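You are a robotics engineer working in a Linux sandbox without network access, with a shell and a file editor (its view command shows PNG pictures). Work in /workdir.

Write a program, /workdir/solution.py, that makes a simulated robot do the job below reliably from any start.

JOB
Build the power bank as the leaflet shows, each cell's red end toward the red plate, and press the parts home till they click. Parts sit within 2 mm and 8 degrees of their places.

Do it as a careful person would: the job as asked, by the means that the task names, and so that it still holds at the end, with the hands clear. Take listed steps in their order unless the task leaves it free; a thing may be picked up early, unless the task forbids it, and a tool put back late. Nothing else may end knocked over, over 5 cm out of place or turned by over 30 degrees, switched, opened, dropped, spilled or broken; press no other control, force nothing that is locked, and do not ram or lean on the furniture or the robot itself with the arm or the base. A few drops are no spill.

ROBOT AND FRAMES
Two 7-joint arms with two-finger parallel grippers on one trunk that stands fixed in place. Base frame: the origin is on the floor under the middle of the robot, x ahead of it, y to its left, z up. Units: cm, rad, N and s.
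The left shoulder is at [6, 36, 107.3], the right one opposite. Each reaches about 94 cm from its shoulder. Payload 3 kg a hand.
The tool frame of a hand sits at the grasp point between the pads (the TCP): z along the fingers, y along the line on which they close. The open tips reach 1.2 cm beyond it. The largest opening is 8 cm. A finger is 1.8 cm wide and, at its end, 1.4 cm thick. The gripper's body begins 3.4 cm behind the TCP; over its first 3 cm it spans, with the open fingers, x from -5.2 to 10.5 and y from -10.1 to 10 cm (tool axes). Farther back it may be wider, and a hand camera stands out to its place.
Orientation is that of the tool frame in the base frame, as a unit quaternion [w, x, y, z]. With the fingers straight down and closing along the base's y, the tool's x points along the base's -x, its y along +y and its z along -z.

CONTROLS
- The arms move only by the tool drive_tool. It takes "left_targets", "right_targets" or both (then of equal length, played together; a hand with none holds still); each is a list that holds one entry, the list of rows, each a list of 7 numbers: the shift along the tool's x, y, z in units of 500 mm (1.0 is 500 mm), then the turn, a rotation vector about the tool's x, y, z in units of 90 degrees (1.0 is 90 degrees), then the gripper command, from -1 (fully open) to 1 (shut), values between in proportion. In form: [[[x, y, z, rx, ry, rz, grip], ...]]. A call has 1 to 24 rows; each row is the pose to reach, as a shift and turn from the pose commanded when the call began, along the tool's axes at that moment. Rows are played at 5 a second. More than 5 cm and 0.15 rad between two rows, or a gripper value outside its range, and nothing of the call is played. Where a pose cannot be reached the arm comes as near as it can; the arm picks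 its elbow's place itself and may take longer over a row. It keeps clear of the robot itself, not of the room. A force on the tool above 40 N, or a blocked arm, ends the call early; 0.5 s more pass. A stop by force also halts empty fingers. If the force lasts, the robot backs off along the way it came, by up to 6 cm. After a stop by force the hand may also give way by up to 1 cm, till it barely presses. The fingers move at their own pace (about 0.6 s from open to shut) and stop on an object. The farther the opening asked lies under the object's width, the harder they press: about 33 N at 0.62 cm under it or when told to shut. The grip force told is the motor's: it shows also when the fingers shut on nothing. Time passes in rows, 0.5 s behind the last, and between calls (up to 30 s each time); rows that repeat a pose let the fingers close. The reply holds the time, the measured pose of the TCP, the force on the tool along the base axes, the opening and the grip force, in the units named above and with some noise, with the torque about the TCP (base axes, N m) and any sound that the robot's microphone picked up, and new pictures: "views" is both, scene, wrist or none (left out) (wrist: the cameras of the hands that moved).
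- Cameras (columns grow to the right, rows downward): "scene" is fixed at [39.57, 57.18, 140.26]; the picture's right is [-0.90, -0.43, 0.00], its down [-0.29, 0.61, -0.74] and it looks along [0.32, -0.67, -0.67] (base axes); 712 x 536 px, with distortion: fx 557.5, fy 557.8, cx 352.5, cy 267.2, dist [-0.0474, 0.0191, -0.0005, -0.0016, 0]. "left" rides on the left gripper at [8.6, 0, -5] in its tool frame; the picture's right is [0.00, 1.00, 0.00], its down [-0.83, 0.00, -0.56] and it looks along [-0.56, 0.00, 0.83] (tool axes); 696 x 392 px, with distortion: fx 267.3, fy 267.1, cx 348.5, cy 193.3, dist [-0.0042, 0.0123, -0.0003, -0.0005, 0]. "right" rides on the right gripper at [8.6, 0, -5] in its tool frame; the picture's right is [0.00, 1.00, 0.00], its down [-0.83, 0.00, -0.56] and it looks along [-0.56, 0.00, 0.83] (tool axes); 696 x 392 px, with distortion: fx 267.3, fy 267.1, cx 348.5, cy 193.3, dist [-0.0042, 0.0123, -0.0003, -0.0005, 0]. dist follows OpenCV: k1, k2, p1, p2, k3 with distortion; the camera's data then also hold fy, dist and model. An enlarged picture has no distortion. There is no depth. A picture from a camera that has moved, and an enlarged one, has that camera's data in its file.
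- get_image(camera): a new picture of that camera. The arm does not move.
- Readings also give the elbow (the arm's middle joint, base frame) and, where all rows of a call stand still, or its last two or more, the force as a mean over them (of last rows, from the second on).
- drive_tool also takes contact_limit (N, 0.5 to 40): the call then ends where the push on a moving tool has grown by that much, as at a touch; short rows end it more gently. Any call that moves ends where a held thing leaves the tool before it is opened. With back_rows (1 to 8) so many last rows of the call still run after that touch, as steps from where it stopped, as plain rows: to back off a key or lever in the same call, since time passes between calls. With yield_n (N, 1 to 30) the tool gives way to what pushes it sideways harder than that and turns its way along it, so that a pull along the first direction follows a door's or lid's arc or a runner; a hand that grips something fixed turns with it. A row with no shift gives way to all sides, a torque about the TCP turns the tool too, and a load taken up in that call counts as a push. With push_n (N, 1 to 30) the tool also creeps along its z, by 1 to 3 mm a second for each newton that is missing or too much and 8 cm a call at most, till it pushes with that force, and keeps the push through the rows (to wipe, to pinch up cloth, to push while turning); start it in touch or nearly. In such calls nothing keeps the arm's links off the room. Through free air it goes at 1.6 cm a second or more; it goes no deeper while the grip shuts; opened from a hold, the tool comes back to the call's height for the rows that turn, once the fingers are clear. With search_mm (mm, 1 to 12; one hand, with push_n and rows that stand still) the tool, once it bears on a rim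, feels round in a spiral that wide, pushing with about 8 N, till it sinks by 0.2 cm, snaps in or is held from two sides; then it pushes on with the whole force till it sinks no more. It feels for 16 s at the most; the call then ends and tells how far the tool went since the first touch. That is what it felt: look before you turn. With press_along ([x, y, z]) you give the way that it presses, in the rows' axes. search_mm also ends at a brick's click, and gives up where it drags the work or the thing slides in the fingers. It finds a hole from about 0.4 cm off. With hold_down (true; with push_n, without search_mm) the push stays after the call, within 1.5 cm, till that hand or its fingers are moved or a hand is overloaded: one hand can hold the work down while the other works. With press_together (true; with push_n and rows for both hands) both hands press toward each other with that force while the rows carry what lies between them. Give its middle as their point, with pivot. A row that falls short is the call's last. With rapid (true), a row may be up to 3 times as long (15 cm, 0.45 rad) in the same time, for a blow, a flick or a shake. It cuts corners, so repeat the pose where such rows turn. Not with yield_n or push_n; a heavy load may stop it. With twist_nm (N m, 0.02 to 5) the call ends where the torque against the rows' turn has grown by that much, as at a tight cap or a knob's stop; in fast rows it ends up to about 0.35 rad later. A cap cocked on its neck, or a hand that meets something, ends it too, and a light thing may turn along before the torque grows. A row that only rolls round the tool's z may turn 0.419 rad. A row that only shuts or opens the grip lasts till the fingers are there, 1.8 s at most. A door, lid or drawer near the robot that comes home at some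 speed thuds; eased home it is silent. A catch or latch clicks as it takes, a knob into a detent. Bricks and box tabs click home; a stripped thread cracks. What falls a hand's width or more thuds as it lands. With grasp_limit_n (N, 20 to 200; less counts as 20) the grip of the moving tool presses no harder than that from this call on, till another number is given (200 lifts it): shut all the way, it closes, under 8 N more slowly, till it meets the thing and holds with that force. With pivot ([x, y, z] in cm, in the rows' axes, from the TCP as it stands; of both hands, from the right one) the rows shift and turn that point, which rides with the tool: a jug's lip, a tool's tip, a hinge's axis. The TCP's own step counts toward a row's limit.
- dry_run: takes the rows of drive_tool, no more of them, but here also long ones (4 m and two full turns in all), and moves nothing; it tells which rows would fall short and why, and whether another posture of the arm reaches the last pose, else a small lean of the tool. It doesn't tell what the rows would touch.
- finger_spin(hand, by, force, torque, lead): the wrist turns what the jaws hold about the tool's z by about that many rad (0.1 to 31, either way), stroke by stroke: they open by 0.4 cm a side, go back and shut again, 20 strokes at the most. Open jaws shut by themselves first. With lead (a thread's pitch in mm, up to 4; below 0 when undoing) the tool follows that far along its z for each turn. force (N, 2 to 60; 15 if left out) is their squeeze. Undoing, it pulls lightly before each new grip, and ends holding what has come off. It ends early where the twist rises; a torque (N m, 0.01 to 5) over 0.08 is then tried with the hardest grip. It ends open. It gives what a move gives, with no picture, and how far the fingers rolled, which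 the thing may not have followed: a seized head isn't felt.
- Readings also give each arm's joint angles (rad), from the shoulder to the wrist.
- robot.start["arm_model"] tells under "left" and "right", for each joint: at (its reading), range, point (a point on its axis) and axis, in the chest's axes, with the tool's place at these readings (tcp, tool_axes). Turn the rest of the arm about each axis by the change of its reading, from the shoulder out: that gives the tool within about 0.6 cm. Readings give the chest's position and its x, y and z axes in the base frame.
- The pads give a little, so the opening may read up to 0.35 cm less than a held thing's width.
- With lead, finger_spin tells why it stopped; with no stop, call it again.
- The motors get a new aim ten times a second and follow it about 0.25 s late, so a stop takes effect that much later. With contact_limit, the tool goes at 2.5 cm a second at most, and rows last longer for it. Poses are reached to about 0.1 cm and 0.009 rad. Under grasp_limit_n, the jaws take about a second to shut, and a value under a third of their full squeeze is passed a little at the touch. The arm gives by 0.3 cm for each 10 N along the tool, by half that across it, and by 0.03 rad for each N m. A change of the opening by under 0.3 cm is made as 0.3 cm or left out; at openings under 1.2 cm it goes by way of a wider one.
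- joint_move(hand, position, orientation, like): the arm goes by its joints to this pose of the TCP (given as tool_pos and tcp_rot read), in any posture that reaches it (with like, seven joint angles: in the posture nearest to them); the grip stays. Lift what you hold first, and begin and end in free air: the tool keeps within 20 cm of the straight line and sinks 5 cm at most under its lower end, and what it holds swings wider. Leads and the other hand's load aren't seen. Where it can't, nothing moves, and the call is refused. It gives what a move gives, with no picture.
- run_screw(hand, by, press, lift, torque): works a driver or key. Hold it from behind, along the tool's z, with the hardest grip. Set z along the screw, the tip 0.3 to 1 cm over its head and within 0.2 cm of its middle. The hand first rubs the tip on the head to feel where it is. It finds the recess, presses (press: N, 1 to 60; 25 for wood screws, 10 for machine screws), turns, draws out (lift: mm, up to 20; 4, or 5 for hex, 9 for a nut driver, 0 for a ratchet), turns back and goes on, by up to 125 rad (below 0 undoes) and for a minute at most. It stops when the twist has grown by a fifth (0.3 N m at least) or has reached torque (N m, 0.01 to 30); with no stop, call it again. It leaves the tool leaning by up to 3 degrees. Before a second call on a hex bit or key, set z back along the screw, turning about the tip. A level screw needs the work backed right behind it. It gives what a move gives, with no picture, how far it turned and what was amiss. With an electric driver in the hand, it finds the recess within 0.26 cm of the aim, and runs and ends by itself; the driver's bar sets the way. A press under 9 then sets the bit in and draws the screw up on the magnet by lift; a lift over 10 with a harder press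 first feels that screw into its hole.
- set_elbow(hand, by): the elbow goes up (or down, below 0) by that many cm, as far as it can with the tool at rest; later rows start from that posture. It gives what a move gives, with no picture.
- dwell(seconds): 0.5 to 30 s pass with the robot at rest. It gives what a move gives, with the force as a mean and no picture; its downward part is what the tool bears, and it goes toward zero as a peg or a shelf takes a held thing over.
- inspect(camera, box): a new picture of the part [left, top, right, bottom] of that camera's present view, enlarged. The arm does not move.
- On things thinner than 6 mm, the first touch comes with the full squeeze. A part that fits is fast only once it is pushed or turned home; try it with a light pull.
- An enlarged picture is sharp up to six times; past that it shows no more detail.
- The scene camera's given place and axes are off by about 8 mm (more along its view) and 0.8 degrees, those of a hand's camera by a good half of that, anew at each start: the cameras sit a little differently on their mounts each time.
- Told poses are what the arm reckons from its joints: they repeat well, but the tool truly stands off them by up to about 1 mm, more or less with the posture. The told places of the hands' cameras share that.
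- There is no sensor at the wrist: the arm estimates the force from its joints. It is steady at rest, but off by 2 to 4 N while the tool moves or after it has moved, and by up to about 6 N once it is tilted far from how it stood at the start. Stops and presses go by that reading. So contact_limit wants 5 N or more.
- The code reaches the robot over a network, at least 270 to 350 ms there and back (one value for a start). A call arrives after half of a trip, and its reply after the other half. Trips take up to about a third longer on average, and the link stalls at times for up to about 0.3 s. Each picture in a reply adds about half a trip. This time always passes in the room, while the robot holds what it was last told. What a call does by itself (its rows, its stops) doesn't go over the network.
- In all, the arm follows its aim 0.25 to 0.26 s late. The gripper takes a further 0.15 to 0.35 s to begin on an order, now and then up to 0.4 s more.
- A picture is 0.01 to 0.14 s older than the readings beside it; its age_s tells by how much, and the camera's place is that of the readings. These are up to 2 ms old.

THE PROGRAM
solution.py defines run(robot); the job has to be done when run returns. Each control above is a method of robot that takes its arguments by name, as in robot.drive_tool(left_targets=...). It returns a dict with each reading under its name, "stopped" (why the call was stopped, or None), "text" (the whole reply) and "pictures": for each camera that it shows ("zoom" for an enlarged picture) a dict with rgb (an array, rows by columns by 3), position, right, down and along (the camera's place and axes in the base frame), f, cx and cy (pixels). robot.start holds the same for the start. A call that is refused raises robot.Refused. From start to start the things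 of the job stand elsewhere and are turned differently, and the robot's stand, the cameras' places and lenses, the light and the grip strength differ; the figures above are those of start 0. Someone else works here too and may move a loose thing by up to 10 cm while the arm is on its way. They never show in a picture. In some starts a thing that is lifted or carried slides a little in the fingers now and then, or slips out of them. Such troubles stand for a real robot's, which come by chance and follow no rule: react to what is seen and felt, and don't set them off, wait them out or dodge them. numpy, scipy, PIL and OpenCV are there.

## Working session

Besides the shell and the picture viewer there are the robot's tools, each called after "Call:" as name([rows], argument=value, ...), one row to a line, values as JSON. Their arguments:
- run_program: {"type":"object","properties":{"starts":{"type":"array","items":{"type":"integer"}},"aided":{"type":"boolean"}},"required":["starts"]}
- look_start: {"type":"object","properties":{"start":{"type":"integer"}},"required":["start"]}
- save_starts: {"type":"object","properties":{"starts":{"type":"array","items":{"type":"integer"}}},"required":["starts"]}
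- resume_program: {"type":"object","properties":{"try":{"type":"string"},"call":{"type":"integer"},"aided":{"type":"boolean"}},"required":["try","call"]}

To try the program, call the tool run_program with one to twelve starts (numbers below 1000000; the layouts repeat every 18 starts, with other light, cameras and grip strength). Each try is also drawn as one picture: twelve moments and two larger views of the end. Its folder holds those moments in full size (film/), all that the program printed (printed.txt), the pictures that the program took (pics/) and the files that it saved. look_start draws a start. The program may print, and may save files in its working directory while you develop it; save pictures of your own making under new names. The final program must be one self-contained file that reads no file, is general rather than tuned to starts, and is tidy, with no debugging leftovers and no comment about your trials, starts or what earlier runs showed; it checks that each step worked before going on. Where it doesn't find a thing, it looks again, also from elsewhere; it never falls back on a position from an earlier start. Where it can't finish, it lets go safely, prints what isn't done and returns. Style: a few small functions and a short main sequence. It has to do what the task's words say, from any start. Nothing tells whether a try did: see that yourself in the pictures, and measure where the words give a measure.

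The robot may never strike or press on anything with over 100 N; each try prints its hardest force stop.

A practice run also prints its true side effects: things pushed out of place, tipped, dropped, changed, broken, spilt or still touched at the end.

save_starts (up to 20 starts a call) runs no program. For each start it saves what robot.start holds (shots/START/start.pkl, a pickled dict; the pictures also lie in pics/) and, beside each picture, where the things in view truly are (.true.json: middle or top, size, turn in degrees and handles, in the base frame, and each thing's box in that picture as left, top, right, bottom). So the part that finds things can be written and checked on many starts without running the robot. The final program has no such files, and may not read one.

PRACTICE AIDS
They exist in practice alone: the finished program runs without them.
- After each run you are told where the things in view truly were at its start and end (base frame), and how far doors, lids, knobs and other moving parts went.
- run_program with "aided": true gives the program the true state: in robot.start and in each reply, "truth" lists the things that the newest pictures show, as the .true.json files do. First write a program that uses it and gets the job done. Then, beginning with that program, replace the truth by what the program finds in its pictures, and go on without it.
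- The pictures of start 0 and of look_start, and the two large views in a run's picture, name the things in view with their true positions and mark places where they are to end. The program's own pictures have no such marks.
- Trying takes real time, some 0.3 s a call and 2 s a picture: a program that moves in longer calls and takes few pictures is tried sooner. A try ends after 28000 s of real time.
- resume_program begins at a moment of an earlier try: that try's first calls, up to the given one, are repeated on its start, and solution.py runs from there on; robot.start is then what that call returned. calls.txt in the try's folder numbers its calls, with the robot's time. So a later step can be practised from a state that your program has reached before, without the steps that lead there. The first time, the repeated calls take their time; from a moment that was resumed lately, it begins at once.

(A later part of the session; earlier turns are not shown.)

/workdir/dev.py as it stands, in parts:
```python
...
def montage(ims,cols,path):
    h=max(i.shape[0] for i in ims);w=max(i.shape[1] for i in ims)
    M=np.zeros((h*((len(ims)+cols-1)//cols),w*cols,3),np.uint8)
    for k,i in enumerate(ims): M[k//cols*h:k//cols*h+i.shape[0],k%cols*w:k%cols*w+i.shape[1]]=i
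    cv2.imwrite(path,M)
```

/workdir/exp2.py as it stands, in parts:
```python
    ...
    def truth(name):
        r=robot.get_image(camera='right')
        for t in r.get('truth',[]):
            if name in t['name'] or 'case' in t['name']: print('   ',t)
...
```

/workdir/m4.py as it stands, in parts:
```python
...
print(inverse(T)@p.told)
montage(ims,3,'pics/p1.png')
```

Call:
run_program(starts=[47,48,49,50,51,52,53,54,55], aided=true)

```text
start 47: the program ran to its end; ended at 64 s after 48 calls; force stops 0; side effects: none; picture: runs/012_start47/film.png
truly, at the start (base frame, cm): power bank case middle [69.1, -1.4, 74.4], turned -85.0 degrees; minus plate middle [74.8, 24.0, 75.4], turned -86.0 degrees; plus plate middle [75.1, 19.9, 75.4], turned -86.0 degrees; minus plate middle [75.4, 15.7, 75.4], turned -86.0 degrees; cell cradle middle [72.9, 36.1, 74.6], turned -49.0 degrees; lithium cell middle [60.5, 16.9, 75.3], turned 64.0 degrees; lithium cell middle [51.9, -1.3, 74.9], turned 132.0 degrees; cell cradle middle [60.6, -3.4, 74.6], turned -153.0 degrees; lithium cell middle [57.4, 26.3, 75.2], turned 49.0 degrees; lithium cell middle [85.4, 25.6, 74.9], turned 13.0 degrees; control board middle [66.7, -18.0, 75.7], turned -89.0 degrees; cell clamp middle [78.9, 2.5, 74.6], turned -173.0 degrees; cell clamp middle [60.0, 4.5, 74.6], turned -86.0 degrees; charge meter middle [61.7, -10.2, 74.7], turned 167.0 degrees; switch block middle [79.8, -24.5, 74.9], turned 43.0 degrees; power bank lid middle [54.8, -18.9, 74.9], turned -87.0 degrees
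truly, at the end (base frame, cm): power bank case middle [69.1, -1.4, 74.4], turned -85.0 degrees; minus plate middle [74.8, 24.0, 75.4], turned -86.0 degrees; plus plate middle [75.1, 19.9, 75.4], turned -86.0 degrees; minus plate middle [75.4, 15.7, 75.4], turned -86.0 degrees; cell cradle middle [72.9, 36.1, 74.6], turned -49.0 degrees; lithium cell middle [60.5, 16.9, 75.3], turned 64.0 degrees; lithium cell middle [51.9, -1.3, 74.9], turned 132.0 degrees; cell cradle middle [60.6, -3.4, 74.6], turned -153.0 degrees; lithium cell middle [57.4, 26.3, 75.2], turned 49.0 degrees; lithium cell middle [85.4, 25.6, 74.9], turned 13.0 degrees; control board middle [66.7, -18.0, 75.7], turned -89.0 degrees; cell clamp middle [78.9, 2.5, 74.6], turned -173.0 degrees; cell clamp middle [60.0, 4.5, 74.6], turned -86.0 degrees; charge meter middle [61.7, -10.2, 74.7], turned 167.0 degrees; switch block middle [79.8, -24.5, 74.9], turned 43.0 degrees; power bank lid middle [54.8, -18.9, 74.9], turned -87.0 degrees
real 39.716686487197876

start 48: the program ran to its end; ended at 66 s after 48 calls; force stops 0; side effects: none; picture: runs/012_start48/film.png
truly, at the start (base frame, cm): power bank case middle [63.7, -2.9, 73.6], turned -90.0 degrees; minus plate middle [73.0, 19.9, 74.5], turned -90.0 degrees; plus plate middle [73.0, 15.7, 74.5], turned -90.0 degrees; minus plate middle [73.0, 11.5, 74.5], turned -90.0 degrees; cell cradle middle [54.5, 3.1, 73.7], turned 125.0 degrees; lithium cell middle [48.5, 18.2, 74.5], turned -135.0 degrees; lithium cell middle [59.6, 16.2, 74.5], turned -58.0 degrees; cell cradle middle [48.9, -4.5, 73.7], turned -16.0 degrees; lithium cell middle [64.1, 30.5, 74.1], turned 31.0 degrees; lithium cell middle [60.4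, 23.7, 74.3], turned 40.0 degrees; control board middle [61.6, -24.1, 74.8], turned -99.0 degrees; cell clamp middle [73.0, -2.3, 73.7], turned 174.0 degrees; cell clamp middle [58.0, -16.0, 73.7], turned -133.0 degrees; charge meter middle [58.9, 9.6, 74.2], turned -127.0 degrees; switch block middle [65.6, -15.3, 73.7], turned -43.0 degrees; power bank lid middle [48.3, -18.7, 74.1], turned -92.0 degrees
truly, at the end (base frame, cm): power bank case middle [63.7, -2.9, 73.6], turned -90.0 degrees; minus plate middle [73.0, 19.9, 74.5], turned -90.0 degrees; plus plate middle [73.0, 15.7, 74.5], turned -90.0 degrees; minus plate middle [73.0, 11.5, 74.5], turned -90.0 degrees; cell cradle middle [54.5, 3.1, 73.7], turned 125.0 degrees; lithium cell middle [48.5, 18.2, 74.5], turned -135.0 degrees; lithium cell middle [59.6, 16.2, 74.5], turned -58.0 degrees; cell cradle middle [48.9, -4.5, 73.7], turned -16.0 degrees; lithium cell middle [64.1, 30.5, 74.1], turned 31.0 degrees; lithium cell middle [60.4, 23.7, 74.3], turned 40.0 degrees; control board middle [61.6, -24.1, 74.8], turned -99.0 degrees; cell clamp middle [73.0, -2.3, 73.7], turned 174.0 degrees; cell clamp middle [58.0, -16.0, 73.7], turned -133.0 degrees; charge meter middle [58.9, 9.6, 74.2], turned -127.0 degrees; switch block middle [65.6, -15.3, 73.7], turned -43.0 degrees; power bank lid middle [48.3, -18.7, 74.1], turned -92.0 degrees
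real 38.95101284980774

start 49: the program ran to its end; ended at 64 s after 48 calls; force stops 0; side effects: none; picture: runs/012_start49/film.png
truly, at the start (base frame, cm): power bank case middle [67.5, 3.5, 74.6], turned -92.0 degrees; minus plate middle [76.6, 27.0, 75.5], turned -92.0 degrees; plus plate middle [76.4, 22.8, 75.5], turned -92.0 degrees; minus plate middle [76.3, 18.6, 75.5], turned -92.0 degrees; cell cradle middle [79.6, -1.5, 74.7], turned 123.0 degrees; lithium cell middle [74.4, 12.1, 75.1], turned 7.0 degrees; lithium cell middle [63.5, 37.4, 75.1], turned 13.0 degrees; cell cradle middle [59.6, -3.4, 74.7], turned -126.0 degrees; lithium cell middle [71.8, 39.8, 75.1], turned 77.0 degrees; lithium cell middle [73.5, 30.9, 75.1], turned -175.0 degrees; control board middle [62.1, -13.2, 75.8], turned -99.0 degrees; cell clamp middle [84.7, 15.2, 74.7], turned 98.0 degrees; cell clamp middle [79.6, 6.5, 74.7], turned 81.0 degrees; charge meter middle [73.1, -3.7, 74.8], turned 55.0 degrees; switch block middle [67.7, 7.6, 74.9], turned 164.0 degrees; power bank lid middle [50.8, -6.4, 75.1], turned -94.0 degrees
truly, at the end (base frame, cm): power bank case middle [67.5, 3.5, 74.6], turned -92.0 degrees; minus plate middle [76.6, 27.0, 75.5], turned -92.0 degrees; plus plate middle [76.4, 22.8, 75.5], turned -92.0 degrees; minus plate middle [76.3, 18.6, 75.5], turned -92.0 degrees; cell cradle middle [79.6, -1.5, 74.7], turned 123.0 degrees; lithium cell middle [74.4, 12.1, 75.1], turned 7.0 degrees; lithium cell middle [63.5, 37.4, 75.1], turned 13.0 degrees; cell cradle middle [59.6, -3.4, 74.7], turned -126.0 degrees; lithium cell middle [71.8, 39.8, 75.1], turned 77.0 degrees; lithium cell middle [73.5, 30.9, 75.1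], turned -175.0 degrees; control board middle [62.1, -13.2, 75.8], turned -99.0 degrees; cell clamp middle [84.7, 15.2, 74.7], turned 98.0 degrees; cell clamp middle [79.6, 6.5, 74.7], turned 81.0 degrees; charge meter middle [73.1, -3.7, 74.8], turned 55.0 degrees; switch block middle [67.7, 7.6, 74.9], turned 164.0 degrees; power bank lid middle [50.8, -6.4, 75.1], turned -94.0 degrees
real 39.34325337409973

start 50: the program ran to its end; ended at 68 s after 48 calls; force stops 0; side effects: none; picture: runs/012_start50/film.png
truly, at the start (base frame, cm): power bank case middle [64.8, 9.9, 74.8], turned -84.0 degrees; minus plate middle [70.2, 34.3, 75.7], turned -84.0 degrees; plus plate middle [70.7, 30.2, 75.7], turned -84.0 degrees; minus plate middle [71.1, 26.0, 75.7], turned -84.0 degrees; cell cradle middle [72.1, 19.5, 74.9], turned -87.0 degrees; lithium cell middle [45.2, 35.3, 75.5], turned 146.0 degrees; lithium cell middle [57.2, 7.9, 75.3], turned -4.0 degrees; cell cradle middle [47.8, 11.6, 74.9], turned 102.0 degrees; lithium cell middle [77.8, 12.5, 75.3], turned 35.0 degrees; lithium cell middle [54.1, 17.2, 75.3], turned -55.0 degrees; control board middle [60.9, -7.4, 76.0], turned -85.0 degrees; cell clamp middle [55.6, 42.2, 74.9], turned -31.0 degrees; cell clamp middle [58.7, -0.7, 74.9], turned -77.0 degrees; charge meter middle [56.9, 3.0, 75.0], turned 5.0 degrees; switch block middle [63.4, 7.9, 75.1], turned -174.0 degrees; power bank lid middle [50.8, -6.7, 75.3], turned -74.0 degrees
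truly, at the end (base frame, cm): power bank case middle [64.8, 9.9, 74.8], turned -84.0 degrees; minus plate middle [70.2, 34.3, 75.7], turned -84.0 degrees; plus plate middle [70.7, 30.2, 75.7], turned -84.0 degrees; minus plate middle [71.1, 26.0, 75.7], turned -84.0 degrees; cell cradle middle [72.1, 19.5, 74.9], turned -87.0 degrees; lithium cell middle [45.2, 35.3, 75.5], turned 146.0 degrees; lithium cell middle [57.2, 7.9, 75.3], turned -4.0 degrees; cell cradle middle [47.8, 11.6, 74.9], turned 102.0 degrees; lithium cell middle [77.8, 12.5, 75.3], turned 35.0 degrees; lithium cell middle [54.1, 17.2, 75.3], turned -55.0 degrees; control board middle [60.9, -7.4, 76.0], turned -85.0 degrees; cell clamp middle [55.6, 42.2, 74.9], turned -31.0 degrees; cell clamp middle [58.7, -0.7, 74.9], turned -77.0 degrees; charge meter middle [56.9, 3.0, 75.0], turned 5.0 degrees; switch block middle [63.4, 7.9, 75.1], turned -174.0 degrees; power bank lid middle [50.8, -6.7, 75.3], turned -74.0 degrees
real 40.15679383277893

start 51: the program ran to its end; ended at 69 s after 48 calls; force stops 0; side effects: none; picture: runs/012_start51/film.png
truly, at the start (base frame, cm): power bank case middle [67.3, 0.5, 73.7], turned -93.0 degrees; minus plate middle [76.6, 23.7, 74.6], turned -93.0 degrees; plus plate middle [76.3, 19.5, 74.6], turned -93.0 degrees; minus plate middle [76.1, 15.3, 74.6], turned -93.0 degrees; cell cradle middle [81.5, 1.1, 73.8], turned -43.0 degrees; lithium cell middle [65.5, 33.5, 74.2], turned 28.0 degrees; lithium cell middle [55.2, 15.8, 74.6], turned 111.0 degrees; cell cradle middle [57.9, 4.9, 73.8], turned 133.0 degrees; lithium cell middle [53.0, 25.7, 74.6], turned -47.0 degrees; lithium cell middle [50.3, 7.5, 74.2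], turned 41.0 degrees; control board middle [66.6, -17.0, 74.9], turned -84.0 degrees; cell clamp middle [74.6, 6.8, 73.8], turned -119.0 degrees; cell clamp middle [74.4, -6.5, 73.8], turned 173.0 degrees; charge meter middle [69.6, 14.5, 74.3], turned -111.0 degrees; switch block middle [55.9, 8.2, 73.8], turned 178.0 degrees; power bank lid middle [52.7, -10.4, 74.2], turned -102.0 degrees
truly, at the end (base frame, cm): power bank case middle [67.3, 0.5, 73.7], turned -93.0 degrees; minus plate middle [76.6, 23.7, 74.6], turned -93.0 degrees; plus plate middle [76.3, 19.5, 74.6], turned -93.0 degrees; minus plate middle [76.1, 15.3, 74.6], turned -93.0 degrees; cell cradle middle [81.5, 1.1, 73.8], turned -43.0 degrees; lithium cell middle [65.5, 33.5, 74.2], turned 28.0 degrees; lithium cell middle [55.2, 15.8, 74.6], turned 111.0 degrees; cell cradle middle [57.9, 4.9, 73.8], turned 133.0 degrees; lithium cell middle [53.0, 25.7, 74.6], turned -47.0 degrees; lithium cell middle [50.3, 7.5, 74.2], turned 41.0 degrees; control board middle [66.6, -17.0, 74.9], turned -84.0 degrees; cell clamp middle [74.6, 6.8, 73.8], turned -119.0 degrees; cell clamp middle [74.4, -6.5, 73.8], turned 173.0 degrees; charge meter middle [69.6, 14.5, 74.3], turned -111.0 degrees; switch block middle [55.9, 8.2, 73.8], turned 178.0 degrees; power bank lid middle [52.7, -10.4, 74.2], turned -102.0 degrees
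real 40.56517291069031

start 52: the program ran to its end; ended at 66 s after 48 calls; force stops 0; side effects: none; picture: runs/012_start52/film.png
truly, at the start (base frame, cm): power bank case middle [59.9, 6.6, 73.6], turned 18.0 degrees; minus plate middle [59.2, 23.9, 74.5], turned -88.0 degrees; plus plate middle [59.3, 19.7, 74.5], turned -88.0 degrees; minus plate middle [59.5, 15.5, 74.5], turned -88.0 degrees; cell cradle middle [39.5, 4.4, 73.7], turned 48.0 degrees; lithium cell middle [61.8, -2.1, 74.1], turned 6.0 degrees; lithium cell middle [60.0, -10.7, 74.1], turned -10.0 degrees; cell cradle middle [54.8, -4.7, 73.7], turned 5.0 degrees; lithium cell middle [36.7, -3.5, 74.1], turned -132.0 degrees; lithium cell middle [60.6, 33.6, 74.1], turned 161.0 degrees; control board middle [52.7, -21.8, 74.8], turned -85.0 degrees; cell clamp middle [46.1, -7.2, 73.7], turned -113.0 degrees; cell clamp middle [46.3, 7.0, 73.7], turned 96.0 degrees; charge meter middle [73.6, -23.9, 73.8], turned -32.0 degrees; switch block middle [44.2, 8.2, 73.7], turned -128.0 degrees; power bank lid middle [38.4, -17.6, 74.1], turned -91.0 degrees
truly, at the end (base frame, cm): power bank case middle [59.9, 6.6, 73.6], turned 18.0 degrees; minus plate middle [59.2, 23.9, 74.5], turned -88.0 degrees; plus plate middle [59.3, 19.7, 74.5], turned -88.0 degrees; minus plate middle [59.5, 15.5, 74.5], turned -88.0 degrees; cell cradle middle [39.5, 4.4, 73.7], turned 48.0 degrees; lithium cell middle [61.8, -2.1, 74.1], turned 6.0 degrees; lithium cell middle [60.0, -10.7, 74.1], turned -10.0 degrees; cell cradle middle [54.8, -4.7, 73.7], turned 5.0 degrees; lithium cell middle [36.7, -3.5, 74.1], turned -132.0 degrees; lithium cell middle [60.6, 33.6,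 74.1], turned 161.0 degrees; control board middle [52.7, -21.8, 74.8], turned -85.0 degrees; cell clamp middle [46.1, -7.2, 73.7], turned -113.0 degrees; cell clamp middle [46.3, 7.0, 73.7], turned 96.0 degrees; charge meter middle [73.6, -23.9, 73.8], turned -32.0 degrees; switch block middle [44.2, 8.2, 73.7], turned -128.0 degrees; power bank lid middle [38.4, -17.6, 74.1], turned -91.0 degrees
real 39.522669553756714

start 53: the program ran to its end; ended at 68 s after 48 calls; force stops 0; side effects: none; picture: runs/012_start53/film.png
truly, at the start (base frame, cm): power bank case middle [68.5, 0.4, 74.5], turned -79.0 degrees; minus plate middle [76.5, 23.6, 75.4], turned -83.0 degrees; plus plate middle [77.0, 19.5, 75.4], turned -83.0 degrees; minus plate middle [77.5, 15.3, 75.4], turned -83.0 degrees; cell cradle middle [59.3, 3.1, 74.6], turned -84.0 degrees; lithium cell middle [49.5, 5.1, 75.0], turned 37.0 degrees; lithium cell middle [66.5, 35.3, 75.0], turned 76.0 degrees; cell cradle middle [79.3, 8.1, 74.6], turned 148.0 degrees; lithium cell middle [57.1, 29.5, 75.0], turned -48.0 degrees; lithium cell middle [85.2, 30.2, 75.0], turned 142.0 degrees; control board middle [70.0, -17.9, 75.7], turned -86.0 degrees; cell clamp middle [80.3, -2.1, 74.6], turned 15.0 degrees; cell clamp middle [75.8, -6.4, 74.6], turned 7.0 degrees; charge meter middle [54.4, -0.3, 74.7], turned 102.0 degrees; switch block middle [68.6, 5.5, 74.8], turned -8.0 degrees; power bank lid middle [55.5, -14.4, 75.0], turned -93.0 degrees
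truly, at the end (base frame, cm): power bank case middle [68.5, 0.4, 74.5], turned -79.0 degrees; minus plate middle [76.5, 23.6, 75.4], turned -83.0 degrees; plus plate middle [77.0, 19.5, 75.4], turned -83.0 degrees; minus plate middle [77.5, 15.3, 75.4], turned -83.0 degrees; cell cradle middle [59.3, 3.1, 74.6], turned -84.0 degrees; lithium cell middle [49.5, 5.1, 75.0], turned 37.0 degrees; lithium cell middle [66.5, 35.3, 75.0], turned 76.0 degrees; cell cradle middle [79.3, 8.1, 74.6], turned 148.0 degrees; lithium cell middle [57.1, 29.5, 75.0], turned -48.0 degrees; lithium cell middle [85.2, 30.2, 75.0], turned 142.0 degrees; control board middle [70.0, -17.9, 75.7], turned -86.0 degrees; cell clamp middle [80.3, -2.1, 74.6], turned 15.0 degrees; cell clamp middle [75.8, -6.4, 74.6], turned 7.0 degrees; charge meter middle [54.4, -0.3, 74.7], turned 102.0 degrees; switch block middle [68.6, 5.5, 74.8], turned -8.0 degrees; power bank lid middle [55.5, -14.4, 75.0], turned -93.0 degrees
real 40.0702862739563

start 54: the program ran to its end; ended at 66 s after 48 calls; force stops 0; side effects: none; picture: runs/012_start54/film.png
truly, at the start (base frame, cm): power bank case middle [68.9, -12.4, 73.8], turned -95.0 degrees; minus plate middle [79.3, 13.7, 74.8], turned -96.0 degrees; plus plate middle [78.9, 9.6, 74.8], turned -96.0 degrees; minus plate middle [78.4, 5.4, 74.8], turned -96.0 degrees; cell cradle middle [80.3, -15.5, 73.9], turned 29.0 degrees; lithium cell middle [60.9, 25.6, 74.3], turned -127.0 degrees; lithium cell middle [53.8, 2.7, 74.3], turned 166.0 degrees; cell cradle middle [60.3, -14.8, 73.9], turned -79.0 degrees; lithium cell middle [88.8, 11.8, 74.3], turned 21.0 degrees; lithium cell middle [62.3, -2.2, 74.3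], turned 29.0 degrees; control board middle [68.5, -27.6, 75.1], turned -98.0 degrees; cell clamp middle [85.8, -5.2, 74.0], turned 86.0 degrees; cell clamp middle [79.5, -3.6, 74.0], turned -156.0 degrees; charge meter middle [84.3, -33.5, 74.3], turned -8.0 degrees; switch block middle [82.4, -37.1, 74.3], turned -114.0 degrees; power bank lid middle [50.6, -21.0, 74.3], turned -108.0 degrees
truly, at the end (base frame, cm): power bank case middle [68.9, -12.4, 73.8], turned -95.0 degrees; minus plate middle [79.3, 13.7, 74.8], turned -96.0 degrees; plus plate middle [78.9, 9.6, 74.8], turned -96.0 degrees; minus plate middle [78.4, 5.4, 74.8], turned -96.0 degrees; cell cradle middle [80.3, -15.5, 73.9], turned 29.0 degrees; lithium cell middle [60.9, 25.6, 74.3], turned -127.0 degrees; lithium cell middle [53.8, 2.7, 74.3], turned 166.0 degrees; cell cradle middle [60.3, -14.8, 73.9], turned -79.0 degrees; lithium cell middle [88.8, 11.8, 74.3], turned 21.0 degrees; lithium cell middle [62.3, -2.2, 74.3], turned 29.0 degrees; control board middle [68.5, -27.6, 75.1], turned -98.0 degrees; cell clamp middle [85.8, -5.2, 74.0], turned 86.0 degrees; cell clamp middle [79.5, -3.6, 74.0], turned -156.0 degrees; charge meter middle [84.3, -33.5, 74.3], turned -8.0 degrees; switch block middle [82.4, -37.1, 74.3], turned -114.0 degrees; power bank lid middle [50.6, -21.0, 74.3], turned -108.0 degrees
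real 39.4763388633728

start 55: the program ran to its end; ended at 67 s after 48 calls; force stops 0; side effects: none; picture: runs/012_start55/film.png
truly, at the start (base frame, cm): power bank case middle [69.6, -3.8, 74.6], turned -92.0 degrees; minus plate middle [79.2, 20.3, 75.6], turned -96.0 degrees; plus plate middle [78.8, 16.2, 75.6], turned -96.0 degrees; minus plate middle [78.3, 12.0, 75.6], turned -96.0 degrees; cell cradle middle [60.8, -0.3, 74.8], turned -16.0 degrees; lithium cell middle [77.1, 0.7, 75.2], turned -78.0 degrees; lithium cell middle [80.7, 32.5, 75.2], turned -105.0 degrees; cell cradle middle [53.5, -0.7, 74.8], turned 177.0 degrees; lithium cell middle [56.3, 29.4, 75.2], turned 18.0 degrees; lithium cell middle [65.3, 28.8, 75.2], turned -99.0 degrees; control board middle [61.9, -19.0, 75.9], turned -93.0 degrees; cell clamp middle [84.9, 8.6, 74.8], turned 179.0 degrees; cell clamp middle [79.4, -10.9, 74.8], turned 14.0 degrees; charge meter middle [51.2, 6.5, 74.9], turned -176.0 degrees; switch block middle [62.0, -6.2, 74.7], turned 85.0 degrees; power bank lid middle [49.4, -17.8, 75.2], turned 89.0 degrees
truly, at the end (base frame, cm): power bank case middle [69.6, -3.8, 74.6], turned -92.0 degrees; minus plate middle [79.2, 20.3, 75.6], turned -96.0 degrees; plus plate middle [78.8, 16.2, 75.6], turned -96.0 degrees; minus plate middle [78.3, 12.0, 75.6], turned -96.0 degrees; cell cradle middle [60.8, -0.3, 74.8], turned -16.0 degrees; lithium cell middle [77.1, 0.7, 75.2], turned -78.0 degrees; lithium cell middle [80.7, 32.5, 75.2], turned -105.0 degrees; cell cradle middle [53.5, -0.7, 74.8], turned 177.0 degrees; lithium cell middle [56.3, 29.4, 75.2], turned 18.0 degrees; lithium cell middle [65.3,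 28.8, 75.2], turned -99.0 degrees; control board middle [61.9, -19.0, 75.9], turned -93.0 degrees; cell clamp middle [84.9, 8.6, 74.8], turned 179.0 degrees; cell clamp middle [79.4, -10.9, 74.8], turned 14.0 degrees; charge meter middle [51.2, 6.5, 74.9], turned -176.0 degrees; switch block middle [62.0, -6.2, 74.7], turned 85.0 degrees; power bank lid middle [49.4, -17.8, 75.2], turned 89.0 degrees
real 40.29924011230469
```

```bash
cd /workdir
cat > t_col.py <<'EOF'
from dev import *
import glob
R=sorted(glob.glob('runs/01[12]_start*'))
ims=[cv2.resize(cv2.imread(r+'/right_s1.png'),None,fx=.4,fy=.4,interpolation=cv2.INTER_AREA) for r in R]
for r,i in zip(R,ims): cv2.putText(i,r[-2:],(5,20),0,.7,(0,255,255),2)
montage(ims[:16],4,'pics/p1.png')
EOF
python3 t_col.py
```

```text
(no output)
```

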